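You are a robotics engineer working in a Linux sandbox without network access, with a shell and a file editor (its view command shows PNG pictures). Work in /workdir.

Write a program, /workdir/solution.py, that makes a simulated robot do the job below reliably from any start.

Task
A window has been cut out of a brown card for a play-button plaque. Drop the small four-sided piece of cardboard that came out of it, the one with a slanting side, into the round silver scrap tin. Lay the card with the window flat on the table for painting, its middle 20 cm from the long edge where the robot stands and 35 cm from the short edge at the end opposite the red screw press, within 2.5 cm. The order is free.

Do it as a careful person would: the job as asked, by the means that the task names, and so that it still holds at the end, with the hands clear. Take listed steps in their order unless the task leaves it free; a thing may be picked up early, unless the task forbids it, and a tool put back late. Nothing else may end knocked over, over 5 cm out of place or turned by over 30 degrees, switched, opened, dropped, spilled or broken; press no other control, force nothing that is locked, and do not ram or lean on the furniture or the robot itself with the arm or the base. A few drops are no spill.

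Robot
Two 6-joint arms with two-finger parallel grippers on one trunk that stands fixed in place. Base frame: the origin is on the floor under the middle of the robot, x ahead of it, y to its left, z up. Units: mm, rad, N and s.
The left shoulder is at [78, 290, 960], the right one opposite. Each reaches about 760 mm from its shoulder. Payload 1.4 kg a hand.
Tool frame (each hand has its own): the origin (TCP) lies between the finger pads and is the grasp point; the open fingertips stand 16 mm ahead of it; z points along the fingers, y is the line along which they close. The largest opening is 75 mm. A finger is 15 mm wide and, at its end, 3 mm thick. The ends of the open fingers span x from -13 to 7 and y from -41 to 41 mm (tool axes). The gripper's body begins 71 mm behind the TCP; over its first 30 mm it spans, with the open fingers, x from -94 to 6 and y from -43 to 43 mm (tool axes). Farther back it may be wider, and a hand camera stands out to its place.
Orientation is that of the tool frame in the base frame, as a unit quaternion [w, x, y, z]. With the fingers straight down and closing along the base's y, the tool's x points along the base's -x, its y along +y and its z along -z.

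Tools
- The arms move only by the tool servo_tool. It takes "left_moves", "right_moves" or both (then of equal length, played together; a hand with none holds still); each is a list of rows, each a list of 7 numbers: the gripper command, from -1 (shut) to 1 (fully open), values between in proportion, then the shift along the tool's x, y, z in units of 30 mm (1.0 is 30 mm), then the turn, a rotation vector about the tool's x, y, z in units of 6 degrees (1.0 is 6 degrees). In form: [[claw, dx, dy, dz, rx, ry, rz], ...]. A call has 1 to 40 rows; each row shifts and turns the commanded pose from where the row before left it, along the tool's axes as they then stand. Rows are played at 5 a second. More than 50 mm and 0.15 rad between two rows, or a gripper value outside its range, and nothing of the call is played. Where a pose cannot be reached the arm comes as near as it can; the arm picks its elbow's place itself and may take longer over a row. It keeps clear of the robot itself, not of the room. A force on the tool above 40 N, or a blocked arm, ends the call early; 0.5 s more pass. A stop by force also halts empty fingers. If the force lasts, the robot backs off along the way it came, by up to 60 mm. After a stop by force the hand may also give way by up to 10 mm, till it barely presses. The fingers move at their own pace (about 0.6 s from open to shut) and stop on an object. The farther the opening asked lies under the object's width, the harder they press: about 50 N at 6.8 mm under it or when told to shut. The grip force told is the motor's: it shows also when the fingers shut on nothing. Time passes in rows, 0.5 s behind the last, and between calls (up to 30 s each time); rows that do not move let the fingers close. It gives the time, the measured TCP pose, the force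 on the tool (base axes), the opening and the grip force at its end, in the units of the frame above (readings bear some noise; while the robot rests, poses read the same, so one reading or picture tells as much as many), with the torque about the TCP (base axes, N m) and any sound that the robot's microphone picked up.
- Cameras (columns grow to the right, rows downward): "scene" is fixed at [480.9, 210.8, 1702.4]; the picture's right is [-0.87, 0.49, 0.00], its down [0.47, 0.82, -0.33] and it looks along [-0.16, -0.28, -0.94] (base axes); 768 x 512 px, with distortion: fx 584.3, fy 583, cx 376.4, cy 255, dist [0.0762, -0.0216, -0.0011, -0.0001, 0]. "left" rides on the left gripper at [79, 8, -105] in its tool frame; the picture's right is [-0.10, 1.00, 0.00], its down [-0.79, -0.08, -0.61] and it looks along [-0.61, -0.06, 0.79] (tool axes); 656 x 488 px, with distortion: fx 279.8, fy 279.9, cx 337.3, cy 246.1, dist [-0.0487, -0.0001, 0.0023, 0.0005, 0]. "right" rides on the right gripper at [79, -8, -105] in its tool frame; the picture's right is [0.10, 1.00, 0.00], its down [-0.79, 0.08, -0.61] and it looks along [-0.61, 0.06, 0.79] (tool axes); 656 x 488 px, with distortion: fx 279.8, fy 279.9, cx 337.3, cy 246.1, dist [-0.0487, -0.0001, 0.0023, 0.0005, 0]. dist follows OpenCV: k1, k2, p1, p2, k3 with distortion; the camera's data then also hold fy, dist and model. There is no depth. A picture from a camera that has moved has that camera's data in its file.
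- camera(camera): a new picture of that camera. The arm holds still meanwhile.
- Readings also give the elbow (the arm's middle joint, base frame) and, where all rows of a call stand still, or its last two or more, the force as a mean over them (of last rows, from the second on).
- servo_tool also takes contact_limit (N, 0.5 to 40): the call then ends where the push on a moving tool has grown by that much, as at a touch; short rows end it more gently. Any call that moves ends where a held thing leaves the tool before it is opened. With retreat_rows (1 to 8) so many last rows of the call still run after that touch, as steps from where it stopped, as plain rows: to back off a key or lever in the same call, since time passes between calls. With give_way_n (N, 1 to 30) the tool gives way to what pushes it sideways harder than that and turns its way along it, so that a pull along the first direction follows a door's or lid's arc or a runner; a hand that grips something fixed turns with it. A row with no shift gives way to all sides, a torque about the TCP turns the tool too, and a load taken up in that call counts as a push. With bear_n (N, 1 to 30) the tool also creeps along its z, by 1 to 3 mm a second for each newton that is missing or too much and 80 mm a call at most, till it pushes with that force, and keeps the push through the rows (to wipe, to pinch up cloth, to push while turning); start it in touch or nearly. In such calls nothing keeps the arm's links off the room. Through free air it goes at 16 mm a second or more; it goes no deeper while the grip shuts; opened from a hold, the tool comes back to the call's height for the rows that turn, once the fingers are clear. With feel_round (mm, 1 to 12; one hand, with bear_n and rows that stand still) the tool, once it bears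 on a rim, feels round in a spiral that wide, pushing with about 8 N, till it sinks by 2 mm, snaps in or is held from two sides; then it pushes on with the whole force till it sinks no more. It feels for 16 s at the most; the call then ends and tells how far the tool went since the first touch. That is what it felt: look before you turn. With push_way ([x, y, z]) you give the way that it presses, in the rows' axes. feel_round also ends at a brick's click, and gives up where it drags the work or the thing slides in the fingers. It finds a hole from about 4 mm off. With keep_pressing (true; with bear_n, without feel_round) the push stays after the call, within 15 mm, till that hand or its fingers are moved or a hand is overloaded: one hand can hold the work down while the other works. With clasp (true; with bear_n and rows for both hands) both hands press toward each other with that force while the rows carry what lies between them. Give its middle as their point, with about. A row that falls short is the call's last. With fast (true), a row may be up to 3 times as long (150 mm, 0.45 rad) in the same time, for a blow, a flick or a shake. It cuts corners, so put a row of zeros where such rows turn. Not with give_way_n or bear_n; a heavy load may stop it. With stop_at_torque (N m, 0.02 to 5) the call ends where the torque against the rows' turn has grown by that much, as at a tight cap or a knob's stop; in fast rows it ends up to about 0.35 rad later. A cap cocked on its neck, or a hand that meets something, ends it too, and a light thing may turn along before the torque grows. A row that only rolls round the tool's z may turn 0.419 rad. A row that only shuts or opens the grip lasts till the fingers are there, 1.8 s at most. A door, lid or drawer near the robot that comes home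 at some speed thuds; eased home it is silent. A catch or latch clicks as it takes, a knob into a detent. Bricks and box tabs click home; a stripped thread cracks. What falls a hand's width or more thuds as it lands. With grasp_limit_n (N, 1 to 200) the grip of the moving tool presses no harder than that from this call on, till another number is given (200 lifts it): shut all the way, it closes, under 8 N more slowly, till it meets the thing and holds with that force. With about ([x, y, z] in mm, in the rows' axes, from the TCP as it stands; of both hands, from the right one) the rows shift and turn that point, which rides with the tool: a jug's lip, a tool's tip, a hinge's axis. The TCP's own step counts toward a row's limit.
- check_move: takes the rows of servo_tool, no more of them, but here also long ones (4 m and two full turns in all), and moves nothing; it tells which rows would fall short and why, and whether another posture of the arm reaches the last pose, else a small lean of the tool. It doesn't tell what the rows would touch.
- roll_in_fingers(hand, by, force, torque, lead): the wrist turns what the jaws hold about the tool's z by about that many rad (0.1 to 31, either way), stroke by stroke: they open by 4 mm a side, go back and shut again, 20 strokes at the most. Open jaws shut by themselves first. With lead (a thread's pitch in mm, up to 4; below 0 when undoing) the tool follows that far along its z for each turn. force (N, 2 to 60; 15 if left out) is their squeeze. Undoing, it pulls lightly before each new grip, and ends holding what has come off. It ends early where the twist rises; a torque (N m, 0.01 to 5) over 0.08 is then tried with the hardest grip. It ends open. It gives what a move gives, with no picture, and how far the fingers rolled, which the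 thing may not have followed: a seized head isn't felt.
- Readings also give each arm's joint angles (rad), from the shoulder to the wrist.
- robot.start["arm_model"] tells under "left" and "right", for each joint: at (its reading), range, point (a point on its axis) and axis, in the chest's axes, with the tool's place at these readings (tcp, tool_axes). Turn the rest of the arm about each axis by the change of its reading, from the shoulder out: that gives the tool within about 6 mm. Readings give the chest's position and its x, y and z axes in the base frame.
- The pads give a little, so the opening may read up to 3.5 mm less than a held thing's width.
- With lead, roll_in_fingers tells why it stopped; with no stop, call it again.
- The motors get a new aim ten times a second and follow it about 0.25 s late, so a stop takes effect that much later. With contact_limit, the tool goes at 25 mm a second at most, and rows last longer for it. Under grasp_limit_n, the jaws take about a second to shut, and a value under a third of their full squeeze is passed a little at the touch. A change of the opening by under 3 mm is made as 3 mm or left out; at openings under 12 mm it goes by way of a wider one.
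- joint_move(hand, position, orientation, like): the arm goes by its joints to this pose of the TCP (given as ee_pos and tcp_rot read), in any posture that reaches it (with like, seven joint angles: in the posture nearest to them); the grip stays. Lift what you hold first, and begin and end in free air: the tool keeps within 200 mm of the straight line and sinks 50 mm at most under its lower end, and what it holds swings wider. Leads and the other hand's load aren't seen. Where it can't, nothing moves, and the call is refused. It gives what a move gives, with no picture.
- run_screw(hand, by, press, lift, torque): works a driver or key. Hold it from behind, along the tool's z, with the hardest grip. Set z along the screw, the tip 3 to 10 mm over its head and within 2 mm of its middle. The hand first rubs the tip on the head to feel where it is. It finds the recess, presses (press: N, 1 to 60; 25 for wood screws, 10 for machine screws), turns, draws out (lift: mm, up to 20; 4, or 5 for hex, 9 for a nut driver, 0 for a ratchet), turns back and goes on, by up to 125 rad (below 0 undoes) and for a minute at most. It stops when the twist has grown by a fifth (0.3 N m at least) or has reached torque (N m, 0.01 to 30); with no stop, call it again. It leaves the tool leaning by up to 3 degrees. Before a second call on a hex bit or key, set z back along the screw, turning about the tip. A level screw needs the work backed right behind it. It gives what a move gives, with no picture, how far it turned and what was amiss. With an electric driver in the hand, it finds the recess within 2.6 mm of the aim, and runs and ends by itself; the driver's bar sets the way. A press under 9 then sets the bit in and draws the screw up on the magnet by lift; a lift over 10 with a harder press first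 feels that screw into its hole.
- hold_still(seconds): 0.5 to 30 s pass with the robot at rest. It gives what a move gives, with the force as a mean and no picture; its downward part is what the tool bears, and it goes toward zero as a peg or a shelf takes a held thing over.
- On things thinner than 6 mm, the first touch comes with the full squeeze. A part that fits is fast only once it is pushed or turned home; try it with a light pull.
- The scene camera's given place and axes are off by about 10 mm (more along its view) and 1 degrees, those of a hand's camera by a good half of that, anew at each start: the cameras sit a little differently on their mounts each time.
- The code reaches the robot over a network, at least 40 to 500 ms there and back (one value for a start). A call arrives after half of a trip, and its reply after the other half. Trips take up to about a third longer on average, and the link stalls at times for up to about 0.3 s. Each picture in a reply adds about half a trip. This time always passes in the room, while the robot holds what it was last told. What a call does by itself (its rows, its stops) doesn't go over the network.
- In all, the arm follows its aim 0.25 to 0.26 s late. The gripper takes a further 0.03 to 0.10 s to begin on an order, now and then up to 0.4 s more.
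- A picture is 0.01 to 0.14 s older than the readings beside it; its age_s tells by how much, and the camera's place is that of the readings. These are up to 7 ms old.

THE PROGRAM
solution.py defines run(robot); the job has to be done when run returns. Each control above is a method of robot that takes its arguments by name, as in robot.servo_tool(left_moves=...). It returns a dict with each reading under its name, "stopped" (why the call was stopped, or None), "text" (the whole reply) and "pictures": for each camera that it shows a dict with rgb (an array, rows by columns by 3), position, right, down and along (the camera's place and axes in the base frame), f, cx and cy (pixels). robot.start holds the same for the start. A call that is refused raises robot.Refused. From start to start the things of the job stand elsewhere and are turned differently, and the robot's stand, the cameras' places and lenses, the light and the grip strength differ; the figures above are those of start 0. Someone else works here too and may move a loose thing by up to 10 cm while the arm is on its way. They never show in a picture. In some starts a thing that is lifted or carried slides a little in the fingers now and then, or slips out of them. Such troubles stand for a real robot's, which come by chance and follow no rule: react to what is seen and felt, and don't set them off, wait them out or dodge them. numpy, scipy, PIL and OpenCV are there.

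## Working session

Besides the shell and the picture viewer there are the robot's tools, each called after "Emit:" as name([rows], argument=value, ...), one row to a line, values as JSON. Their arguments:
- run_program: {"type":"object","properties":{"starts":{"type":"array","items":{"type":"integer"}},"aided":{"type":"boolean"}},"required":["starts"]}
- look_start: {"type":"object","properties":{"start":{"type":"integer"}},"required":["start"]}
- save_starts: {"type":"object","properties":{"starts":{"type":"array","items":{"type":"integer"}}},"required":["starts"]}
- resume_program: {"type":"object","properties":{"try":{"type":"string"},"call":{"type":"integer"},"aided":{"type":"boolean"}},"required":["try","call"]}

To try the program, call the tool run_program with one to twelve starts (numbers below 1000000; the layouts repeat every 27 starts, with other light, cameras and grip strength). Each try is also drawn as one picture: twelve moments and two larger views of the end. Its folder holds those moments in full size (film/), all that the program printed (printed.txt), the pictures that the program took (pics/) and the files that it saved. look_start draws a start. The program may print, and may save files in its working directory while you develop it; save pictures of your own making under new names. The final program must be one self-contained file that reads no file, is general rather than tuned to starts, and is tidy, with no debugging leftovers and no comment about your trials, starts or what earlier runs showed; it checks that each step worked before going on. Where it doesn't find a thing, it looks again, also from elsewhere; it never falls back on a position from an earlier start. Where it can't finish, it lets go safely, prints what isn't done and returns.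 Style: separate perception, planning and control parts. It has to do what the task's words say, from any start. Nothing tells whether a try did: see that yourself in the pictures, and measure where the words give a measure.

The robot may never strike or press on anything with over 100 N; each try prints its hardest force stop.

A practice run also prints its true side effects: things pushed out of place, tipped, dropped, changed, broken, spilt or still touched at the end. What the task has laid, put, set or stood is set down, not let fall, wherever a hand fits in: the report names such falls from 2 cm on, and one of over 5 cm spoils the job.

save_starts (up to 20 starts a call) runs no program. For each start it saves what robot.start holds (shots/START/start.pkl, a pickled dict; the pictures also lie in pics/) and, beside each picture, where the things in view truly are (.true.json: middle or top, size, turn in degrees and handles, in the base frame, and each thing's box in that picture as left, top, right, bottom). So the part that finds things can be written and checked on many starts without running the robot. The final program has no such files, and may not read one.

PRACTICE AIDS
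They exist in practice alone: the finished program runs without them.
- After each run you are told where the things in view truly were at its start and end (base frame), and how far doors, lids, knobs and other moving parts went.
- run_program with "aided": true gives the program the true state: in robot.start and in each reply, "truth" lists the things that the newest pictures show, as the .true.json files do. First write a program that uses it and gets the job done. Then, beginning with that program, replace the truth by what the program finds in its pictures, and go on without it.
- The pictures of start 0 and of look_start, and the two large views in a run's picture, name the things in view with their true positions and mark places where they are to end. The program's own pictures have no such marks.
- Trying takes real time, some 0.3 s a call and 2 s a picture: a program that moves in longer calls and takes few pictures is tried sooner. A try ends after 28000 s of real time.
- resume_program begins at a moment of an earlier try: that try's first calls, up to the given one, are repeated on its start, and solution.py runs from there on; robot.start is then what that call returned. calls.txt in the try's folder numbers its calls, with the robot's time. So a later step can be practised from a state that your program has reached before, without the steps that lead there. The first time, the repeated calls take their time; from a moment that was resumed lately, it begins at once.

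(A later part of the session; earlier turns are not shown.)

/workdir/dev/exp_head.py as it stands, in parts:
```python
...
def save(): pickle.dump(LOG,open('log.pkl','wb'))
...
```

Emit:
run_program(starts=[1,2,3,4,5,6,7,8], aided=true)

```text
start 1: the program ran to its end; ended at 113 s after 97 calls; force stops 0; side effects: none; picture: runs/011_start1/film.png
truly, at the start (base frame, mm): cardboard cut-out middle [474.0, -140.0, 761.0], turned -90.0 degrees; scrap tin middle [586.0, -192.0, 781.0], turned -109.0 degrees; window card middle [500.0, 170.0, 761.0], turned -90.0 degrees; front strip top [500.0, -450.0, 760.0], turned -90.0 degrees; cardboard offcut middle [569.0, -187.0, 765.0], turned -113.0 degrees; cardboard offcut middle [586.0, -192.0, 765.0], turned -107.0 degrees; cardboard offcut middle [603.0, -196.0, 765.0], turned -101.0 degrees
truly, at the end (base frame, mm): cardboard cut-out middle [589.0, -192.0, 781.0], turned -69.0 degrees; scrap tin middle [586.0, -192.0, 781.0], turned -109.0 degrees; window card middle [500.0, 170.0, 761.0], turned -90.0 degrees; cardboard offcut middle [568.0, -187.0, 765.0], turned -113.0 degrees; cardboard offcut middle [603.0, -196.0, 765.0], turned -101.0 degrees; press-out ring middle [688.0, -640.0, 775.0], turned -90.0 degrees
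truly, parts that move: board clip turns from 0 (shut) to 28 (open) degrees: -0 at the start, -0 to -0 on the way, -0 at the end
f reach, approached as far as the arm can: row 1 (row 1: the arm would meet the robot's body; short by 21.0 mm and 0.105 rad)"]
   pic 76 scene
DBG scene {'cut-out': array([691., 197.]), 'tin': array([ 795., -279.]), 'card': array([507., 171.])} ['cut-out', 'card'] None 774.9425131243256
DBG short: ["left hand out of reach, approached as far as the arm can: row 1 (row 1: the arm would meet the robot's body; short by 23.0 mm and 0.122 rad)"]
   pic 79 left
DBG look left {} tin None z 724.1 [ 2.9 -2.9  1.3] True
   pic 81 left
DBG look left {} tin None z 724.1 [ 2.9 -2.9  1.3] True
DBG short: ["left hand out of reach, approached as far as the arm can: row 5 (row 5: the arm would meet the robot's body; short by 6.0 mm and 0.0 rad)"]
   pic 83 left
DBG look left {} tin None z 724.1 [ 2.9 -2.9  1.3] True
DBG short: ["left hand out of reach, approached as far as the arm can: row 1 (row 1: the arm would meet the robot's body; short by 29.0 mm and 0.035 rad)"]
   pic 85 left
DBG look left {} tin [ 812.  -325.7  765. ] z 724.1 [ 2.9 -2.9  1.3] True
Setback: the card and the table's edges were not seen together
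DBG short: ["left hand out of reach, approached as far as the arm can: row 1 (row 1: the arm would meet the robot's body; short by 23.0 mm and 0.122 rad)"]
   pic 87 scene
DBG scene {'cut-out': array([688., 186.]), 'tin': array([ 812., -326.]), 'card': array([507., 171.])} ['cut-out', 'card'] None 774.9425131243256
DBG short: ["left hand out of reach, approached as far as the arm can: row 1 (row 1: the arm would meet the robot's body; short by 21.0 mm and 0.105 rad)"]
   pic 90 left
DBG look left {} tin None z 724.1 [ 2.9 -2.9  1.3] True
   pic 92 left
DBG look left {} tin None z 724.1 [ 2.9 -2.9  1.3] True
DBG short: ["left hand out of reach, approached as far as the arm can: row 5 (row 5: the arm would meet the robot's body; short by 5.0 mm and 0.0 rad)"]
   pic 94 left
DBG look left {} tin None z 724.1 [ 2.9 -2.9  1.3] True
DBG short: ["left hand out of reach, approached as far as the arm can: row 1 (row 1: the arm would meet the robot's body; short by 28.0 mm and 0.035 rad)"]
   pic 96 left
DBG look left {} tin None z 724.1 [ 2.9 -2.9  1.3] True
Setback: the card and the table's edges were not seen together
DBG short: ["left hand out of reach, approached as far as the arm can: row 1 (row 1: the arm would meet the robot's body; short by 22.0 mm and 0.122 rad)"]
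Not done: the card is not at its place (the card and the table's edges were not seen together).

start 2: the program ran to its end; ended at 83 s after 60 calls; force stops 0; side effects: none; picture: runs/011_start2/film.png
truly, at the start (base frame, mm): cardboard cut-out middle [424.0, -140.0, 761.0], turned -90.0 degrees; scrap tin middle [515.0, -327.0, 781.0], turned 172.0 degrees; window card middle [450.0, 170.0, 761.0], turned -90.0 degrees; front strip top [450.0, -450.0, 760.0], turned -90.0 degrees; cardboard offcut middle [516.0, -309.0, 765.0], turned 168.0 degrees; cardboard offcut middle [515.0, -327.0, 765.0], turned 174.0 degrees; cardboard offcut middle [514.0, -345.0, 765.0], turned 180.0 degrees
truly, at the end (base frame, mm): cardboard cut-out middle [517.0, -331.0, 782.0], turned -84.0 degrees; scrap tin middle [515.0, -327.0, 781.0], turned 172.0 degrees; window card middle [523.0, 3.0, 761.0], turned -19.0 degrees; front strip top [450.0, -450.0, 760.0], turned -90.0 degrees; cardboard offcut middle [517.0, -309.0, 765.0], turned 168.0 degrees; press-out ring middle [638.0, -640.0, 775.0], turned -90.0 degrees; sponge middle [650.0, 275.0, 776.0]
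truly, parts that move: board clip turns from 0 (shut) to 28 (open) degrees: -0 at the start, -0 to -0 on the way, -0 at the end
.3 -327.4  799.9] z 758.6 [-1.5  0.6 -0.9] True
   TRUE cardboard cut-out (505.0, -328.0, 825.0) -92.0 48
DBG settle [ 0.7 -0.6  0. ] [-0.  -0.2  0.2]
   pic 27 right
DBG look right {} tin None z 758.6 [-1.5  0.6 -0.9] True
   TRUE cardboard cut-out (517.0, -331.0, 782.0) -84.0 30
   pic 29 right
   pic 32 right
DBG look right {} tin [ 513.9 -327.8  804.8] z 758.6 [-1.5  0.6 -0.9] True
   pic 34 scene
DBG scene {'cut-out': array([ 425., -140.]), 'card': array([453., 157.]), 'tin': array([ 514., -328.])} ['card'] None 759.6190492294113
   pic 36 left
DBG look left {'card': ([450.2, 166.0], -0.6, False)} tin None z 758.0 [ 1.  -1.7  2.6] True
   pic 38 left
DBG look left {'card': ([453.5, 164.2], -0.4, False)} tin [ 516.2 -342.4  799.7] z 757.4 [ 0.9 -1.6  2.6] True
DBG edges 130.62710979524797 180.7220697566509 [521.01031695  -6.31105085]
DBG Grip(point=(-4.0, 29.3), across=1.5707963267948966, width=12.5, opening=36.0, pitch=np.float64(0.0), flipped=False)
   pic 40 left
DBG look left {'card': ([450.4, 168.5], -0.4, False)} tin None z 759.5 [ 0.7 -1.6  2.6] True
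DBG settle [-2.4 -0.4  0. ] [0.1 0.9 0.4]
DBG settle [ 0.9 -0.9  0. ] [ 0.2  0.  -0.3]
   pic 43 left
DBG look left {'card': ([450.5, 168.5], -0.4, False)} tin None z 759.5 [ 0.8 -1.5  2.6] True
DBG settle [ 1.1 -0.6  0. ] [ 0.3 -0.  -0.3]
DBG touch 15.902912903040715 0.2380019146239647 -8.831257181742103
DBG touch 4.0 -0.06199808537610352 -12.831257181742103
   pic 46 left
DBG look left {'card': ([451.1, 168.5], -0.4, False)} tin None z 758.6 [ 0.8 -1.4  2.6] True
   TRUE window card (451.0, 168.0, 761.0) -89.0 0
DBG closed 10.5
DBG lay 70.0
   TRUE window card (446.0, 169.0, 769.0) -89.0 1
DBG height 9.400000000000091 10.5
   TRUE window card (469.0, 135.0, 782.0) -75.0 1
   TRUE window card (480.0, 103.0, 771.0) -61.0 0
   TRUE window card (499.0, 66.0, 770.0) -47.0 0
   TRUE window card (510.0, 38.0, 769.0) -33.0 0
   TRUE window card (523.0, 4.0, 772.0) -19.0 1
DBG height 12.900000000000091 10.5
DBG settle [0.3 1.8 0. ] [-0.2 -0.4  0.1]
DBG height 12.900000000000091 10.5
   TRUE window card (523.0, 3.0, 761.0) -19.0 0
DBG touch 16.90000000000009 2.1000000000000227 -8.000000000000114
DBG touch 4.0 2.1000000000000227 -12.000000000000114
   pic 59 left
DBG look left {'card': ([523.0, -3.2], 70.3, False)} tin [ 511.5 -334.7  803.9] z 761.7 [ 0.8 -1.3  2.5] True
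DBG edges 202.94142074342625 346.6373944018059 [519.96391046  -6.49546316]
Done: the cut-out is in the tin and the card lies at its place.

start 3: the program ran to its end; ended at 84 s after 63 calls; force stops 0; side effects: none; picture: runs/011_start3/film.png
truly, at the start (base frame, mm): cardboard cut-out middle [424.0, -190.0, 761.0], turned -90.0 degrees; scrap tin middle [521.0, -230.0, 781.0], turned 175.0 degrees; window card middle [450.0, 120.0, 761.0], turned -90.0 degrees; front strip top [450.0, -500.0, 760.0], turned -90.0 degrees; cardboard offcut middle [521.0, -248.0, 765.0], turned -177.0 degrees; cardboard offcut middle [521.0, -230.0, 765.0], turned 177.0 degrees; cardboard offcut middle [522.0, -212.0, 765.0], turned 171.0 degrees
truly, at the end (base frame, mm): cardboard cut-out middle [524.0, -230.0, 783.0], turned -70.0 degrees; scrap tin middle [521.0, -230.0, 781.0], turned 175.0 degrees; window card middle [524.0, -49.0, 761.0], turned -89.0 degrees; front strip top [450.0, -500.0, 760.0], turned -90.0 degrees; cardboard offcut middle [522.0, -248.0, 765.0], turned -177.0 degrees; cardboard offcut middle [522.0, -212.0, 765.0], turned 171.0 degrees; press-out ring middle [638.0, -690.0, 775.0], turned -90.0 degrees; sponge middle [650.0, 225.0, 776.0]
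truly, parts that move: board clip turns from 0 (shut) to 28 (open) degrees: -0 at the start, -0 to -0 on the way, -0 at the end
30 right
   TRUE cardboard cut-out (514.0, -231.0, 853.0) -81.0 50
DBG look right {} tin None z 760.4 [-3.   1.2  1. ] True
   TRUE cardboard cut-out (514.0, -232.0, 828.0) -81.0 50
DBG settle [0. 1. 0.] [-0. -0.  0.]
   pic 32 right
DBG look right {} tin None z 760.4 [-3.   1.2  1. ] True
   TRUE cardboard cut-out (524.0, -230.0, 783.0) -70.0 27
   pic 34 right
   pic 37 right
DBG look right {} tin None z 760.4 [-3.   1.2  1. ] True
   pic 39 scene
DBG scene {'cut-out': array([ 498., -128.]), 'card': array([443., 124.]), 'tin': array([ 511., -223.])} ['card'] [ 510.59759547 -222.67947847  815.17108213] 767.6094887795931
   pic 41 left
DBG look left {'card': ([451.9, 116.2], -0.0, False)} tin [ 520.2 -233.9  805.1] z 761.2 [ 1.6 -1.1  1.8] True
DBG edges 129.7895723821369 180.21801275000672 [521.2574667  -54.07185175]
DBG Grip(point=(-22.0, 29.6), across=1.5707963267948966, width=12.5, opening=36.0, pitch=np.float64(0.3490658503988659), flipped=False)
   pic 43 left
DBG look left {'card': ([450.9, 115.2], -0.2, False)} tin None z 761.3 [ 1.8 -1.   1.8] True
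DBG settle [-2.5 -0.2  0. ] [0.  0.4 0. ]
DBG settle [-0.4 -1.1  0. ] [ 0.   0.2 -0.1]
   pic 46 left
DBG look left {'card': ([450.9, 115.1], -0.2, False)} tin None z 761.2 [ 1.9 -0.9  1.7] True
DBG settle [-0.7 -1.3  0. ] [ 0.1  0.2 -0.2]
DBG touch 14.479670145332989 0.8299643909770111 -7.433040167187642
DBG touch 4.0 0.6299643909770793 -11.433040167187642
   pic 49 left
DBG look left {'card': ([450.9, 115.2], -0.2, False)} tin None z 760.9 [ 1.8 -0.9  1.7] True
   TRUE window card (451.0, 119.0, 761.0) -89.0 0
DBG closed 10.6
DBG lay 0.0
   TRUE window card (446.0, 121.0, 769.0) -89.0 1
DBG height 9.700000000000045 10.2
   TRUE window card (466.0, 88.0, 780.0) -90.0 1
   TRUE window card (477.0, 53.0, 772.0) -89.0 0
   TRUE window card (492.0, 19.0, 770.0) -90.0 0
   TRUE window card (506.0, -15.0, 771.0) -89.0 0
   TRUE window card (522.0, -48.0, 770.0) -89.0 0
DBG height 11.299999999999955 10.2
DBG settle [-0.4 -0.5  0. ] [ 0.1 -0.2 -0.1]
DBG height 11.299999999999955 10.2
   TRUE window card (524.0, -49.0, 761.0) -89.0 0
DBG touch 15.299999999999955 1.8999999999999773 -7.2999999999999545
DBG touch 4.0 1.7999999999999545 -11.299999999999955
   pic 62 left
DBG look left {'card': ([523.0, -57.2], 0.8, False)} tin [ 517.8 -237.2  805.8] z 761.3 [ 1.9 -1.   1.8] True
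DBG edges 204.2064157742929 349.7536791453969 [518.83327071 -57.38250939]
Done: the cut-out is in the tin and the card lies at its place.

start 4: the program ran to its end; ended at 108 s after 78 calls; force stops 0; side effects: none; picture: runs/011_start4/film.png
truly, at the start (base frame, mm): cardboard cut-out middle [374.0, -40.0, 761.0], turned -90.0 degrees; scrap tin middle [455.0, -2.0, 781.0], turned 73.0 degrees; window card middle [400.0, 270.0, 761.0], turned -90.0 degrees; front strip top [400.0, -350.0, 760.0], turned -90.0 degrees; cardboard offcut middle [437.0, 1.0, 765.0], turned 81.0 degrees; cardboard offcut middle [455.0, -3.0, 765.0], turned 75.0 degrees; cardboard offcut middle [473.0, -6.0, 765.0], turned 69.0 degrees; sponge middle [600.0, 375.0, 776.0]; face card middle [645.0, 125.0, 761.0], turned -96.0 degrees
truly, at the end (base frame, mm): cardboard cut-out middle [458.0, -3.0, 781.0], turned -106.0 degrees; scrap tin middle [455.0, -2.0, 781.0], turned 73.0 degrees; window card middle [480.0, 102.0, 761.0], turned -88.0 degrees; front strip top [400.0, -350.0, 760.0], turned -90.0 degrees; press-out ring middle [588.0, -540.0, 775.0], turned -90.0 degrees; sponge middle [600.0, 375.0, 776.0]
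truly, parts that move: board clip turns from 0 (shut) to 28 (open) degrees: -0 at the start, -0 to -0 on the way, -0 at the end
G look left {'card': ([399.4, 271.1], 1.2, False)} tin None z 760.6 [-3.6 -0.5  2.8] True
   TRUE window card (400.0, 274.0, 761.0) -90.0 0
DBG closed 11.0
DBG lay 0.0
   TRUE window card (396.0, 274.0, 773.0) -90.0 1
DBG height 12.399999999999977 11.1
   TRUE window card (416.0, 239.0, 781.0) -90.0 1
   TRUE window card (430.0, 197.0, 773.0) -90.0 0
   call 52 stopped in row 4 (left hand): the held thing left the tool; the commanded pose is now the measured one []
   TRUE window card (442.0, 178.0, 761.0) -89.0 0
DBG short: ['stopped in row 4 (left hand): the held thing left the tool; the commanded pose is now the measured one']
DBG height 12.399999999999977 0.0
Setback: the card slipped out of the fingers
   pic 56 left
DBG look left {'card': ([448.0, 169.9], 2.0, False)} tin [463.3  -8.1 800.9] z 756.1 [-4.4 -0.6  2.8] True
   pic 58 left
DBG look left {'card': ([450.9, 189.0], 1.8, False)} tin [466.2   9.4 800.2] z 755.3 [-3.5 -0.9  2.9] True
DBG edges 172.09766804805975 269.38439214292794 [480.42719386 108.91089162]
DBG Grip(point=(-4.0, 29.3), across=1.5707963267948966, width=12.5, opening=36.0, pitch=np.float64(0.0), flipped=False)
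   pic 60 left
DBG look left {'card': ([443.8, 182.0], 1.9, False)} tin None z 761.0 [-3.5 -0.7  2.9] True
DBG settle [-3.5 -2.   0. ] [ 0.4  0.7 -0.2]
DBG settle [-0.4 -0.4  0. ] [-0.   0.2  0.2]
   pic 63 left
DBG look left {'card': ([442.5, 181.1], 1.7, False)} tin None z 760.9 [-3.5 -0.5  2.9] True
DBG settle [-1.3 -1.3  0. ] [0.1 0.1 0.4]
DBG settle [-0.3 -0.2  0. ] [0.1 0.1 0.3]
DBG touch 14.903751483086012 0.70375148308608 -7.795095071751916
DBG touch 4.0 0.70375148308608 -11.795095071751916
   pic 67 left
DBG look left {'card': ([442.6, 180.7], 1.8, False)} tin None z 760.7 [-3.3 -0.5  2.9] True
   TRUE window card (442.0, 180.0, 761.0) -89.0 0
DBG closed 10.4
DBG lay 0.0
   TRUE window card (435.0, 181.0, 769.0) -89.0 2
DBG height 8.799999999999955 10.4
   TRUE window card (458.0, 140.0, 783.0) -89.0 1
   TRUE window card (477.0, 103.0, 771.0) -88.0 0
DBG height 11.5 10.4
DBG settle [-0.8 -0.1  0. ] [0.4 0.2 0.1]
DBG height 11.5 10.4
   TRUE window card (480.0, 102.0, 761.0) -88.0 0
DBG touch 15.70000000000016 1.6999999999999318 -7.0
DBG touch 4.0 1.5 -11.0
   pic 77 left
DBG look left {'card': ([487.5, 110.8], 3.0, False)} tin [462.1   7.7 797.9] z 753.0 [-3.4 -0.6  3. ] True
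DBG edges 210.6905597051665 346.4741954923403 [476.83223162 107.06890315]
Done: the cut-out is in the tin and the card lies at its place.

start 5: the program ran to its end; ended at 86 s after 63 calls; force stops 0; side effects: none; picture: runs/011_start5/film.png
truly, at the start (base frame, mm): cardboard cut-out middle [474.0, -140.0, 761.0], turned -90.0 degrees; scrap tin middle [555.0, -217.0, 781.0], turned -22.0 degrees; window card middle [500.0, 170.0, 761.0], turned -90.0 degrees; front strip top [500.0, -450.0, 760.0], turned -90.0 degrees; cardboard offcut middle [549.0, -234.0, 765.0], turned -26.0 degrees; cardboard offcut middle [554.0, -217.0, 765.0], turned -20.0 degrees; cardboard offcut middle [560.0, -200.0, 765.0], turned -14.0 degrees
truly, at the end (base frame, mm): cardboard cut-out middle [557.0, -217.0, 782.0], turned -63.0 degrees; scrap tin middle [555.0, -218.0, 781.0], turned -22.0 degrees; window card middle [573.0, -1.0, 761.0], turned -90.0 degrees; front strip top [500.0, -450.0, 760.0], turned -90.0 degrees; cardboard offcut middle [549.0, -235.0, 765.0], turned -26.0 degrees; cardboard offcut middle [559.0, -200.0, 765.0], turned -14.0 degrees; press-out ring middle [688.0, -640.0, 775.0], turned -90.0 degrees; sponge middle [700.0, 275.0, 776.0]
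truly, parts that move: board clip turns from 0 (shut) to 28 (open) degrees: -0 at the start, -0 to -0 on the way, -0 at the end
0.2, False)} tin [ 554.  -225.3  806.1] z 762.5 [ 2.4 -1.3 -0.3] True
DBG edges 130.27462989251762 180.17511568466065 [570.37344788  -5.11300695]
DBG Grip(point=(-22.0, 29.6), across=1.5707963267948966, width=12.5, opening=36.0, pitch=np.float64(0.4363323129985824), flipped=False)
   pic 36 left
DBG look left {'card': ([502.2, 164.4], -0.2, False)} tin None z 764.0 [ 2.7 -1.2 -0.4] True
   TRUE window card (583.0, 152.0, 761.0) -91.0 0
DBG settle [-2.8  0.2  0. ] [-0.2  0.4 -0. ]
DBG settle [ 1.2 -0.5  0. ] [-0.1  0.  -0. ]
   pic 39 left
DBG look left {} tin None z 764.0 [ 2.7 -1.2 -0.4] True
Setback: the card did not stay where it was seen
   pic 42 left
DBG look left {'card': ([585.4, 149.9], -1.0, False)} tin [ 556.3 -220.8  806.3] z 762.5 [ 2.5 -1.2 -0.4] True
DBG edges 212.78503282807975 198.0575161426244 [572.29234609  -1.93101854]
DBG Grip(point=(-4.0, 29.3), across=1.5707963267948966, width=12.5, opening=36.0, pitch=np.float64(0.4363323129985824), flipped=False)
   pic 44 left
DBG look left {'card': ([584.3, 145.9], -1.2, False)} tin None z 764.7 [ 2.8 -1.1 -0.4] True
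DBG settle [-2.7 -2.5  0. ] [-0.1  0.6  0.2]
DBG settle [0.6 0.9 0. ] [-0.1  0.3 -0.2]
   pic 47 left
DBG look left {'card': ([584.4, 146.3], -1.2, False)} tin None z 764.9 [ 2.8 -1.1 -0.4] True
DBG settle [0.7 1.1 0. ] [ 0.   0.1 -0.3]
DBG touch 16.627583970890896 0.43797786713082587 -9.893648163567718
DBG touch 4.0 -0.06202213286917413 -13.893648163567718
   pic 50 left
DBG look left {'card': ([584.2, 145.8], -1.2, False)} tin None z 764.2 [ 2.9 -1.2 -0.4] True
   TRUE window card (583.0, 150.0, 761.0) -90.0 0
DBG closed 10.8
DBG lay 0.0
   TRUE window card (576.0, 151.0, 764.0) -90.0 1
DBG height 5.2000000000000455 10.8
   TRUE window card (583.0, 113.0, 785.0) -91.0 2
   TRUE window card (573.0, 77.0, 767.0) -91.0 0
   TRUE window card (573.0, 39.0, 768.0) -90.0 0
   TRUE window card (572.0, 1.0, 771.0) -90.0 1
DBG height 11.900000000000091 10.8
DBG settle [-0.5  0.5  0. ] [0.1 0.3 0. ]
DBG height 11.900000000000091 10.8
   TRUE window card (573.0, -1.0, 762.0) -90.0 0
DBG touch 15.900000000000091 2.5 -9.100000000000023
DBG touch 4.0 2.2000000000000455 -13.100000000000023
   TRUE window card (573.0, -1.0, 761.0) -90.0 0
   pic 62 left
DBG look left {'card': ([573.8, -8.2], -0.4, False)} tin [ 552.3 -223.8  808. ] z 763.3 [ 2.9 -1.3 -0.3] True
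DBG edges 203.53836898448782 351.8839198360294 [570.28701627  -6.31787397]
Done: the cut-out is in the tin and the card lies at its place.

start 6: the program ran to its end; ended at 92 s after 62 calls; force stops 0; side effects: none; picture: runs/011_start6/film.png
truly, at the start (base frame, mm): cardboard cut-out middle [374.0, -90.0, 761.0], turned -90.0 degrees; scrap tin middle [451.0, -118.0, 781.0], turned -87.0 degrees; window card middle [400.0, 220.0, 761.0], turned -90.0 degrees; front strip top [400.0, -400.0, 760.0], turned -90.0 degrees; cardboard offcut middle [433.0, -120.0, 765.0], turned -91.0 degrees; cardboard offcut middle [451.0, -118.0, 765.0], turned -85.0 degrees; cardboard offcut middle [469.0, -115.0, 765.0], turned -79.0 degrees; sponge middle [600.0, 325.0, 776.0]; face card middle [645.0, 75.0, 761.0], turned -96.0 degrees; board clip middle [665.0, -186.0, 776.0], turned to -0.0 degrees (shut 0.0, open 28.0)
truly, at the end (base frame, mm): cardboard cut-out middle [453.0, -116.0, 780.0], turned -43.0 degrees; scrap tin middle [451.0, -118.0, 781.0], turned -87.0 degrees; window card middle [473.0, -22.0, 761.0], turned -89.0 degrees; front strip top [400.0, -400.0, 760.0], turned -90.0 degrees; press-out ring middle [588.0, -590.0, 775.0], turned -90.0 degrees; sponge middle [600.0, 325.0, 776.0]; cardboard offcut middle [433.0, -120.0, 765.0], turned -91.0 degrees; cardboard offcut middle [469.0, -115.0, 765.0], turned -79.0 degrees
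truly, parts that move: board clip turns from 0 (shut) to 28 (open) degrees: -0 at the start, -0 to -0 on the way, -0 at the end
  1.6  1.5] True
   pic 33 scene
DBG scene {'cut-out': array([377., -91.]), 'card': array([407., 206.]), 'tin': array([ 458., -127.])} ['card'] [ 458.01705183 -126.86551129  833.17224452] 785.8724876904078
   pic 35 left
DBG look left {'card': ([401.3, 223.0], -0.2, False)} tin [ 447.6 -113.7  805.3] z 760.9 [ 1.9 -1.9  7.2] True
DBG edges 130.29405601345724 108.1766018455605 [469.98699814 -22.8694439 ]
DBG Grip(point=(-22.0, 29.6), across=1.5707963267948966, width=12.5, opening=36.0, pitch=np.float64(0.08726646259971647), flipped=False)
   pic 37 left
DBG look left {'card': ([402.0, 217.0], -0.1, False)} tin None z 759.3 [ 2.1 -2.   7.2] True
DBG settle [-1.5 -1.1  0. ] [-0.6  0.3 -0.4]
DBG settle [ 0.5 -0.2  0. ] [0.1 0.1 0.2]
   pic 40 left
DBG look left {'card': ([402.0, 216.6], -0.2, False)} tin None z 759.6 [ 2.2 -1.9  7.2] True
DBG settle [ 0.2 -0.7  0. ] [0.2 0.  0.3]
DBG touch 13.7479327504916 0.8108685732472622 -7.0
DBG touch 4.0 0.5108685732473077 -11.0
   pic 43 left
DBG look left {'card': ([401.9, 216.5], -0.1, False)} tin None z 758.7 [ 2.2 -1.9  7.2] True
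   TRUE window card (401.0, 218.0, 761.0) -89.0 0
DBG closed 10.7
DBG lay 0.0
   TRUE window card (395.0, 219.0, 773.0) -89.0 1
DBG height 12.900000000000091 11.0
   TRUE window card (413.0, 180.0, 780.0) -89.0 1
   TRUE window card (420.0, 140.0, 773.0) -89.0 0
   TRUE window card (435.0, 100.0, 773.0) -89.0 0
   TRUE window card (446.0, 62.0, 772.0) -89.0 0
   TRUE window card (462.0, 19.0, 769.0) -89.0 0
   TRUE window card (472.0, -21.0, 769.0) -89.0 1
DBG height 11.400000000000091 11.0
DBG settle [0.4 1.4 0. ] [-0.2 -0.1 -0.1]
DBG height 11.400000000000091 11.0
   TRUE window card (473.0, -22.0, 761.0) -89.0 0
DBG touch 15.400000000000091 3.7000000000000455 -7.449999999999932
DBG touch 4.0 3.300000000000068 -11.449999999999932
   pic 57 left
DBG look left {'card': ([475.7, -32.9], 1.0, False)} tin [ 451.3 -128.4  809.1] z 764.1 [ 2.7 -1.7  7.1] True
   pic 59 left
DBG look left {'card': ([473.3, -34.4], 0.9, False)} tin [ 449.2 -130.7  809.7] z 765.1 [ 2.8 -1.6  7. ] True
   pic 61 left
DBG look left {'card': ([474.5, -34.1], 1.0, False)} tin [ 448.7 -129.2  809.9] z 765.2 [ 2.9 -1.4  7. ] True
DBG edges 203.74272203260654 345.58644410375086 [470.72627541 -38.51280626]
DBG short: ["left hand out of reach, approached as far as the arm can: row 5 (row 5: the arm would meet the robot's body; short by 15.0 mm and 0.035 rad)"]
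Done: the cut-out is in the tin and the card lies at its place.

start 7: the program ran to its end; ended at 113 s after 76 calls; force stops 0; side effects: none; picture: runs/011_start7/film.png
truly, at the start (base frame, mm): cardboard cut-out middle [474.0, -90.0, 761.0], turned -90.0 degrees; scrap tin middle [581.0, -282.0, 781.0], turned -119.0 degrees; window card middle [500.0, 220.0, 761.0], turned -90.0 degrees; front strip top [500.0, -400.0, 760.0], turned -90.0 degrees; cardboard offcut middle [565.0, -274.0, 765.0], turned -123.0 degrees; cardboard offcut middle [581.0, -282.0, 765.0], turned -117.0 degrees; cardboard offcut middle [597.0, -289.0, 765.0], turned -111.0 degrees
truly, at the end (base frame, mm): cardboard cut-out middle [587.0, -285.0, 781.0], turned -82.0 degrees; scrap tin middle [581.0, -282.0, 781.0], turned -119.0 degrees; window card middle [500.0, 220.0, 761.0], turned -90.0 degrees; front strip top [500.0, -400.0, 760.0], turned -90.0 degrees; cardboard offcut middle [564.0, -274.0, 765.0], turned -123.0 degrees; press-out ring middle [688.0, -590.0, 775.0], turned -90.0 degrees; sponge middle [700.0, 325.0, 776.0]
truly, parts that move: board clip turns from 0 (shut) to 28 (open) degrees: -0 at the start, -0 to -0 on the way, -0 at the end
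ft {'cut-out': ([589.0, 97.0], -6.4, True), 'card': ([447.8, 211.0], -1.7, True)} tin None z 806.1 [ 4.2 -1.7 -0.6] True
DBG edges 128.8233220579654 152.10123503998668 [515.16325761   8.15230019]
DBG Grip(point=(-23.0, -30.3), across=1.5707963267948966, width=11.5, opening=36.0, pitch=np.float64(0.17453292519943295), flipped=True)
   pic 39 left
DBG look left {} tin None z 806.1 [ 4.2 -1.7 -0.6] True
Setback: the card did not stay where it was seen
   pic 41 left
DBG look left {} tin None z 806.1 [ 4.2 -1.7 -0.6] True
   pic 43 left
DBG look left {} tin None z 806.1 [ 4.2 -1.7 -0.6] True
Setback: the card and the table's edges were not seen together
   pic 45 scene
DBG scene {'cut-out': array([589.,  97.]), 'tin': array([ 581., -284.]), 'card': array([485., 190.])} ['card'] None 790.9399508615163
   pic 47 left
DBG look left {} tin None z 806.1 [ 4.2 -1.7 -0.6] True
   pic 49 left
DBG look left {} tin None z 806.1 [ 4.2 -1.7 -0.6] True
   pic 51 left
DBG look left {} tin None z 806.1 [ 4.2 -1.7 -0.6] True
Setback: the card and the table's edges were not seen together
   pic 53 scene
DBG scene {'cut-out': array([589.,  97.]), 'tin': array([ 581., -284.]), 'card': array([485., 190.])} ['card'] None 790.9399508615163
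   pic 55 left
DBG look left {} tin None z 806.1 [ 4.2 -1.7 -0.6] True
   pic 57 left
DBG look left {} tin None z 806.1 [ 4.2 -1.7 -0.6] True
   pic 59 left
DBG look left {} tin None z 806.1 [ 4.2 -1.7 -0.6] True
Setback: the card and the table's edges were not seen together
   pic 61 scene
DBG scene {'cut-out': array([589.,  97.]), 'tin': array([ 581., -284.]), 'card': array([485., 190.])} ['card'] None 790.9399508615163
   pic 63 left
DBG look left {} tin None z 806.1 [ 4.2 -1.7 -0.6] True
   pic 65 left
DBG look left {} tin None z 806.1 [ 4.2 -1.7 -0.6] True
   pic 67 left
DBG look left {} tin None z 806.1 [ 4.2 -1.7 -0.6] True
Setback: the card and the table's edges were not seen together
   pic 69 scene
DBG scene {'cut-out': array([589.,  97.]), 'tin': array([ 581., -284.]), 'card': array([485., 190.])} ['card'] None 790.9399508615163
   pic 71 left
DBG look left {} tin None z 806.1 [ 4.2 -1.7 -0.6] True
   pic 73 left
DBG look left {'cut-out': ([735.1, -278.7], -82.7, False)} tin None z 808.2 [ 4.5 -1.7 -0.6] True
   pic 75 left
DBG look left {} tin None z 808.2 [ 4.5 -1.7 -0.6] True
Setback: the card and the table's edges were not seen together
Not done: the card is not at its place (the card and the table's edges were not seen together).

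start 8: the program ran to its end; ended at 351 s after 183 calls; force stops 0; side effects: none; picture: runs/011_start8/film.png
truly, at the start (base frame, mm): cardboard cut-out middle [524.0, -40.0, 761.0], turned -90.0 degrees; scrap tin middle [583.0, -211.0, 781.0], turned 29.0 degrees; window card middle [550.0, 270.0, 761.0], turned -90.0 degrees; front strip top [550.0, -350.0, 760.0], turned -90.0 degrees; cardboard offcut middle [573.0, -197.0, 765.0], turned 37.0 degrees; cardboard offcut middle [583.0, -211.0, 765.0], turned 31.0 degrees; cardboard offcut middle [593.0, -226.0, 765.0], turned 25.0 degrees
truly, at the end (base frame, mm): cardboard cut-out middle [583.0, -213.0, 779.0], turned -78.0 degrees; scrap tin middle [583.0, -211.0, 781.0], turned 29.0 degrees; window card middle [632.0, 95.0, 761.0], turned -102.0 degrees; front strip top [550.0, -350.0, 760.0], turned -90.0 degrees; cardboard offcut middle [593.0, -226.0, 765.0], turned 25.0 degrees; cardboard offcut middle [573.0, -197.0, 765.0], turned 37.0 degrees
truly, parts that move: board clip turns from 0 (shut) to 28 (open) degrees: -0 at the start, -0 to -0 on the way, -0 at the end
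0000159 -7.0
   TRUE window card (628.0, -10.0, 762.0) -103.0 0
DBG touch 4.0 0.10000000000013642 -11.0
   TRUE window card (629.0, -10.0, 762.0) -103.0 1
DBG touch 4.0 2.2737367544323206e-13 -15.0
   TRUE window card (629.0, -10.0, 761.0) -103.0 0
   pic 157 left
DBG look left {'card': ([629.8, -16.5], -12.8, False)} tin [ 583.4 -217.9  806.2] z 762.5 [ 3.1  2.2 -6. ] True
   pic 159 left
DBG look left {'card': ([627.5, -17.4], -12.8, False)} tin [ 581.3 -218.9  806.4] z 762.5 [ 3.2  2.2 -6. ] True
   pic 161 left
DBG look left {'card': ([630.4, -15.5], -12.5, False)} tin [ 584.8 -217.   805.8] z 762.0 [ 3.1  2.  -5.9] True
DBG edges 209.42878280526594 460.6330466727135 [620.06293082  95.1666986 ]
DBG Grip(point=(-22.0, 29.6), across=1.5707963267948966, width=12.5, opening=36.0, pitch=np.float64(0.6108652381980153), flipped=False)
   pic 163 left
DBG look left {'card': ([631.9, -12.0], -12.6, False)} tin None z 767.7 [ 3.3  2.2 -6. ] True
DBG settle [-0.7  2.1  0. ] [ 0.2  0.8 -0.2]
DBG settle [1.1 0.3 0. ] [ 0.1  0.1 -0.1]
   pic 166 left
DBG look left {'card': ([631.4, -11.8], -12.5, False)} tin None z 767.8 [ 3.4  2.1 -6. ] True
DBG settle [0.3 0.1 0. ] [ 0.2 -0.  -0.1]
DBG touch 16.06325616181141 0.8875783670994224 -9.233810015658833
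DBG touch 4.0 0.6875783670993769 -13.233810015658833
   pic 169 left
DBG look left {'card': ([631.5, -12.1], -12.7, False)} tin None z 767.4 [ 3.4  2.2 -6.1] True
   TRUE window card (629.0, -11.0, 761.0) -103.0 0
DBG closed 10.4
DBG lay 0.0
   TRUE window card (625.0, -8.0, 762.0) -103.0 1
DBG height 3.1000000000000227 10.4
   TRUE window card (625.0, 25.0, 770.0) -102.0 1
   TRUE window card (622.0, 63.0, 769.0) -102.0 1
   TRUE window card (620.0, 98.0, 772.0) -102.0 1
DBG height 11.600000000000023 10.4
DBG settle [0.1 0.3 0. ] [0.1 0.3 0.2]
DBG height 11.600000000000023 10.4
   TRUE window card (626.0, 97.0, 764.0) -102.0 3
DBG touch 26.899999999999977 2.0000000000001137 -7.0
   TRUE window card (628.0, 96.0, 763.0) -102.0 1
DBG touch 4.0 0.6000000000001364 -11.0
   TRUE window card (630.0, 96.0, 761.0) -102.0 0
DBG touch 4.0 -0.1999999999999318 -15.0
   TRUE window card (632.0, 95.0, 761.0) -102.0 0
DBG touch 4.0 -0.1999999999999318 -19.0
   pic 182 left
DBG look left {'card': ([634.3, 93.0], -11.7, False)} tin [ 588.  -214.6  806.2] z 762.7 [ 3.2  2.  -5.9] True
DBG edges 212.5207679618033 355.0746323684124 [621.71339653  98.06629347]
Not done: the cut-out is not in the tin (the tin was not where it had been seen).
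```

```bash
cd /workdir && f(){ grep -v "settle\|touch" runs/011_start$1/printed.txt | cut -c1-200 | sed -n "$2"; }; echo == 1; f 1 28,48p; echo == 7; f 7 30,48p; echo == 8; f 8 1,75p
```

```text
== 1
   TRUE cardboard cut-out (581.0, -192.0, 854.0) -78.0 50
   pic 24 right
DBG look right {} tin [ 583.7 -195.   801.8] z 758.2 [-0.8  0.8  0.4] True
   TRUE cardboard cut-out (579.0, -193.0, 825.0) -77.0 49
   pic 26 right
DBG look right {} tin [ 551.6 -212.5  800. ] z 758.2 [-0.8  0.8  0.4] True
   TRUE cardboard cut-out (589.0, -192.0, 781.0) -69.0 28
   pic 28 right
   pic 31 right
DBG look right {} tin [ 584.7 -195.4  804.3] z 758.2 [-0.8  0.8  0.4] True
   pic 33 scene
DBG scene {'cut-out': array([691., 197.]), 'card': array([507., 172.]), 'tin': array([ 585., -195.])} ['cut-out', 'card'] None 774.9425131243256
   pic 35 left
DBG look left {'cut-out': ([332.8, 245.8], -85.1, False), 'card': ([474.8, 143.9], -22.8, False)} tin None z 724.1 [ 2.9 -2.9  1.3] True
   pic 37 left
DBG look left {} tin None z 724.1 [ 2.9 -2.9  1.3] True
DBG short: ["left hand out of reach, approached as far as the arm can: row 5 (row 5: the arm would meet the robot's body; short by 21.0 mm and 0.017 rad)"]
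   pic 39 left
DBG look left {} tin None z 724.1 [ 2.9 -2.9  1.3] True
   pic 41 left
DBG look left {} tin None z 724.1 [ 2.9 -2.9  1.3] True
== 7
   pic 25 right
DBG look right {} tin [ 578.7 -283.6  809.5] z 759.0 [ 1.7  0.9 -0.7] True
   TRUE cardboard cut-out (581.0, -283.0, 827.0) -86.0 55
   TRUE cardboard cut-out (578.0, -283.0, 821.0) -86.0 55
   pic 28 right
DBG look right {} tin None z 759.0 [ 1.7  0.9 -0.7] True
   TRUE cardboard cut-out (587.0, -285.0, 781.0) -82.0 26
   pic 30 right
   pic 33 right
DBG look right {} tin [ 581.4 -284.2  804.9] z 759.0 [ 1.7  0.9 -0.7] True
   pic 35 scene
DBG scene {'cut-out': array([475., -87.]), 'card': array([485., 190.]), 'tin': array([ 581., -284.])} ['card'] None 790.9399508615163
   pic 37 left
DBG look left {'cut-out': ([589.0, 97.0], -6.4, True), 'card': ([447.8, 211.0], -1.7, True)} tin None z 806.1 [ 4.2 -1.7 -0.6] True
DBG edges 128.8233220579654 152.10123503998668 [515.16325761   8.15230019]
DBG Grip(point=(-23.0, -30.3), across=1.5707963267948966, width=11.5, opening=36.0, pitch=np.float64(0.17453292519943295), flipped=True)
   pic 39 left
DBG look left {} tin None z 806.1 [ 4.2 -1.7 -0.6] True
Setback: the card did not stay where it was seen
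== 8
   TRUE cardboard cut-out (524.0, -40.0, 761.0) -90.0 0
   TRUE scrap tin (583.0, -211.0, 781.0) 29.0 0
   TRUE window card (550.0, 270.0, 761.0) -90.0 0
   pic 2 left
   pic 4 right
DBG press [(np.float64(0.003471618261130304), -1.0), (0.0, 0.0), (0.0, 0.0)]
   pic 5 scene
DBG scene {'cut-out': array([530., -53.]), 'card': array([550., 262.]), 'tin': array([ 590., -221.])} ['cut-out', 'card'] [ 589.63219735 -221.37580868  821.25658336] 775.6263965955178
   pic 7 right
DBG look right {'cut-out': ([521.1, -37.6], 1.3, False)} tin [ 582.6 -209.   799.3] z 754.6 [-3.3 -0.4  0.1] True
DBG short: ['right hand out of reach, approached as far as the arm can: row 7 (row 7: joint 4 at its end (1 is at the shoulder); short by 10.0 mm and 0.017 rad)']
   pic 9 right
DBG look right {'cut-out': ([518.0, -49.2], 0.2, False), 'card': ([543.2, 261.4], 0.1, False)} tin [ 574.1 -218.   808.8] z 762.5 [-2.6  0.1  0.9] True
DBG Grip(point=(-11.0, 0.0), across=1.5707963267948966, width=49.0, opening=68.0, pitch=np.float64(0.17453292519943295), flipped=False)
   pic 11 right
DBG look right {'cut-out': ([518.9, -51.0], 0.0, False)} tin [ 573.3 -218.4  807.8] z 761.0 [-2.8  0.4  0.9] True
   pic 17 right
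DBG look right {'cut-out': ([522.0, -47.7], 0.0, False)} tin None z 762.2 [-2.7  0.4  0.9] True
   pic 21 right
DBG look right {'cut-out': ([519.8, -48.0], 0.1, False)} tin None z 762.6 [-2.7  0.4  0.9] True
   TRUE cardboard cut-out (524.0, -42.0, 761.0) -90.0 0
DBG closed 47.5
   TRUE cardboard cut-out (521.0, -44.0, 787.0) -90.0 1
DBG short: ["right hand out of reach, approached as far as the arm can: row 5 (row 5: the arm can't take that pose from this posture; short by 12.0 mm and 0.0 rad)"]
DBG drop [-9. -8. 25.] [  9. -55.  15.] dip 8.0 r 29.741406206284044
   TRUE cardboard cut-out (570.0, -218.0, 879.0) -69.0 46
   pic 25 right
DBG look right {} tin None z 762.6 [-2.7  0.4  0.9] True
Setback: the tin was not where it had been seen
   TRUE cardboard cut-out (583.0, -213.0, 779.0) -78.0 25
   pic 28 right
DBG look right {} tin [ 578.2 -213.8  804.4] z 762.6 [-2.7  0.4  0.9] True
   pic 30 right
DBG look right {'card': ([543.6, 260.7], 0.2, False)} tin [ 574.4 -217.8  808.9] z 762.9 [-2.8  0.2  0.9] True
Setback: the cut-out was not where it had been seen
   pic 32 scene
DBG scene {'card': array([550., 262.]), 'tin': array([ 574., -218.])} ['card'] None 775.6263965955178
   pic 34 left
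DBG look left {'card': ([552.7, 267.1], 0.3, False)} tin [ 589.1 -219.8  802.8] z 759.3 [ 3.2  2.  -5.9] True
   pic 36 left
DBG look left {} tin [ 583.5 -220.6  802.8] z 759.3 [ 3.2  2.  -5.9] True
   pic 38 left
DBG look left {'card': ([550.1, 266.0], 0.6, False)} tin [ 588.4 -217.   806. ] z 761.2 [ 3.   2.  -5.9] True
   pic 40 left
DBG look left {'card': ([552.8, 270.9], 0.6, False)} tin None z 762.2 [ 3.3  2.1 -5.9] True
   pic 43 right
DBG look right {} tin None z 762.9 [-2.8  0.2  0.9] True
   pic 45 right
DBG look right {'card': ([548.0, 263.0], 0.6, False)} tin None z 758.4 [-3.5  0.3  0.9] True
   pic 47 right
DBG look right {'card': ([550.9, 262.9], 0.4, False)} tin [ 584.4 -216.3  802.4] z 758.0 [-3.6  0.4  0.9] True
   pic 49 right
DBG look right {} tin [ 581.8 -211.2  800.3] z 758.0 [-3.6  0.4  0.9] True
Setback: the cut-out was not found
   pic 51 scene
DBG scene {'card': array([550., 262.]), 'tin': array([ 582., -211.])} ['card'] None 775.6263965955178
   pic 53 left
DBG look left {'card': ([553.5, 267.8], 0.3, False)} tin [ 588.7 -217.7  804. ] z 760.5 [ 3.2  2.2 -5.9] True
   pic 55 left
DBG look left {'card': ([548.3, 262.7], 0.2, False)} tin [ 584.3 -221.2  803.5] z 760.0 [ 3.   2.1 -5.9] True
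   pic 57 left
DBG look left {'card': ([550.6, 265.8], 0.6, False)} tin [ 588.7 -217.1  806.2] z 761.6 [ 2.9  2.1 -5.9] True
   pic 59 left
DBG look left {'card': ([553.0, 270.2], 0.4, False)} tin None z 762.7 [ 3.2  2.1 -5.9] True
   pic 62 right
DBG look right {} tin None z 758.0 [-3.6  0.4  0.9] True
   pic 64 right
DBG look right {'card': ([549.0, 263.5], 0.7, False)} tin None z 757.8 [-3.6  0.4  0.9] True
   pic 66 right
DBG look right {'cut-out': ([767.2, 129.7], -96.2, True), 'card': ([550.9, 262.9], 0.5, False)} tin [ 584.5 -216.   802.7] z 758.9 [-3.6  0.4  0.9] True
   pic 69 left
DBG look left {'card': ([803.3, 125.2], -5.9, True)} tin None z 762.3 [ 2.8  2.3 -6.1] True
Setback: the tin was not where it had been seen
   pic 72 scene
DBG scene {'card': array([550., 262.]), 'cut-out': array([767., 130.])} ['card'] None 775.6263965955178
```

```bash
cd /workdir && cat > dev/ps.py <<'E'
import sys,numpy as np,cv2,glob,os
from PIL import Image
out='view/'+sys.argv[1]+'.png'
cols=int(os.environ.get('C',3)); sc=float(os.environ.get('S',0.75))
ims=[]
for a in sys.argv[2:]:
    run,st,ns=a.split(':')
    for n in ns.split(','):
        f=glob.glob(f'runs/{int(run):03d}_start{st}/pics/{int(n):03d}_*.png')
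        if not f: print('missing',a,n); continue
        im=cv2.resize(np.array(Image.open(f[0]).convert('RGB')),(int(656*sc),int(488*sc)),interpolation=cv2.INTER_AREA)
        cv2.putText(im,f'{st}:{n}',(5,25),0,.8,(255,0,0),2); ims.append(im)
while len(ims)%cols: ims.append(ims[0]*0)
Image.fromarray(np.vstack([np.hstack(ims[i:i+cols]) for i in range(0,len(ims),cols)])).save(out)
E
ls runs/011_start1/pics | grep png | tr '\n' ' '; ls runs/011_start6/pics | grep png | tr '\n' ' ';  ls runs/011_start7/pics | grep png | tr '\n' ' '; ls runs/011_start8/pics | grep png | tr '\n' ' '; cat runs/011_start1/pics/000_left.json; du -sh runs
```

```text
000_left.png 000_right.png 000_scene.png 002_left.png 005_right.png 006_scene.png 008_right.png 011_right.png 013_right.png 017_right.png 020_right.png 025_right.png 029_right.png 031_right.png 033_right.png 037_right.png 040_scene.png 042_left.png 045_left.png 047_left.png 049_left.png 052_scene.png 055_left.png 058_left.png 060_left.png 062_left.png 065_scene.png 068_left.png 071_left.png 073_left.png 075_left.png 078_scene.png 081_left.png 084_left.png 086_left.png 088_left.png 091_scene.png 094_left.png 097_left.png 099_left.png 101_left.png 104_scene.png 107_left.png 109_left.png 112_left.png 114_left.png 000_left.png 000_right.png 000_scene.png 002_left.png 005_right.png 006_scene.png 008_right.png 011_right.png 013_right.png 017_right.png 021_right.png 026_right.png 029_right.png 031_right.png 033_right.png 037_right.png 040_scene.png 042_left.png 045_left.png 048_left.png 052_left.png 070_left.png 072_left.png 075_left.png 000_left.png 000_right.png 000_scene.png 002_left.png 005_right.png 006_scene.png 008_right.png 011_right.png 013_right.png 018_right.png 021_right.png 027_right.png 030_right.png 033_right.png 036_right.png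 040_right.png 042_scene.png 044_left.png 047_left.png 049_left.png 052_left.png 054_scene.png 056_left.png 059_left.png 061_left.png 064_scene.png 066_left.png 069_left.png 071_left.png 074_scene.png 076_left.png 079_left.png 081_left.png 084_scene.png 086_left.png 089_left.png 091_left.png 000_left.png 000_right.png 000_scene.png 002_left.png 005_right.png 006_scene.png 008_right.png 011_right.png 013_right.png 020_right.png 025_right.png 031_right.png 035_right.png 037_right.png 040_scene.png 042_left.png 045_left.png 047_left.png 050_left.png 054_right.png 056_right.png 059_right.png 061_right.png 064_scene.png 066_left.png 069_left.png 071_left.png 074_left.png 078_right.png 080_right.png 083_right.png 087_left.png 090_scene.png 092_left.png 096_left.png 100_scene.png 102_left.png 106_left.png 108_left.png 110_left.png 113_left.png 115_left.png 117_scene.png 119_left.png 121_left.png 125_left.png 128_left.png 143_left.png 145_left.png 149_left.png 152_left.png 164_left.png 167_left.png 169_left.png 172_left.png 175_left.png 186_left.png 189_left.png 191_left.png 193_left.png 196_left.png 200_left.png 214_left.png {"position": [233.9, 121.4, 1099.6], "right": [0.0986, 0.9951, -0.0067], "down": [0.7866, -0.0739, 0.6131], "along": [0.6096, -0.0657, -0.79], "f": 279.8, "cx": 337.3, "cy": 246.1, "fy": 279.9, "dist": [-0.0487, -0.0001, 0.0023, 0.0005, 0], "model": "radial", "age_s": 0.033}247M	runs
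```

```bash
cd /workdir && python3 dev/ps.py a 11:1:40,42 11:7:44 11:6:42 11:8:31,83
```

```text
(no output)
```

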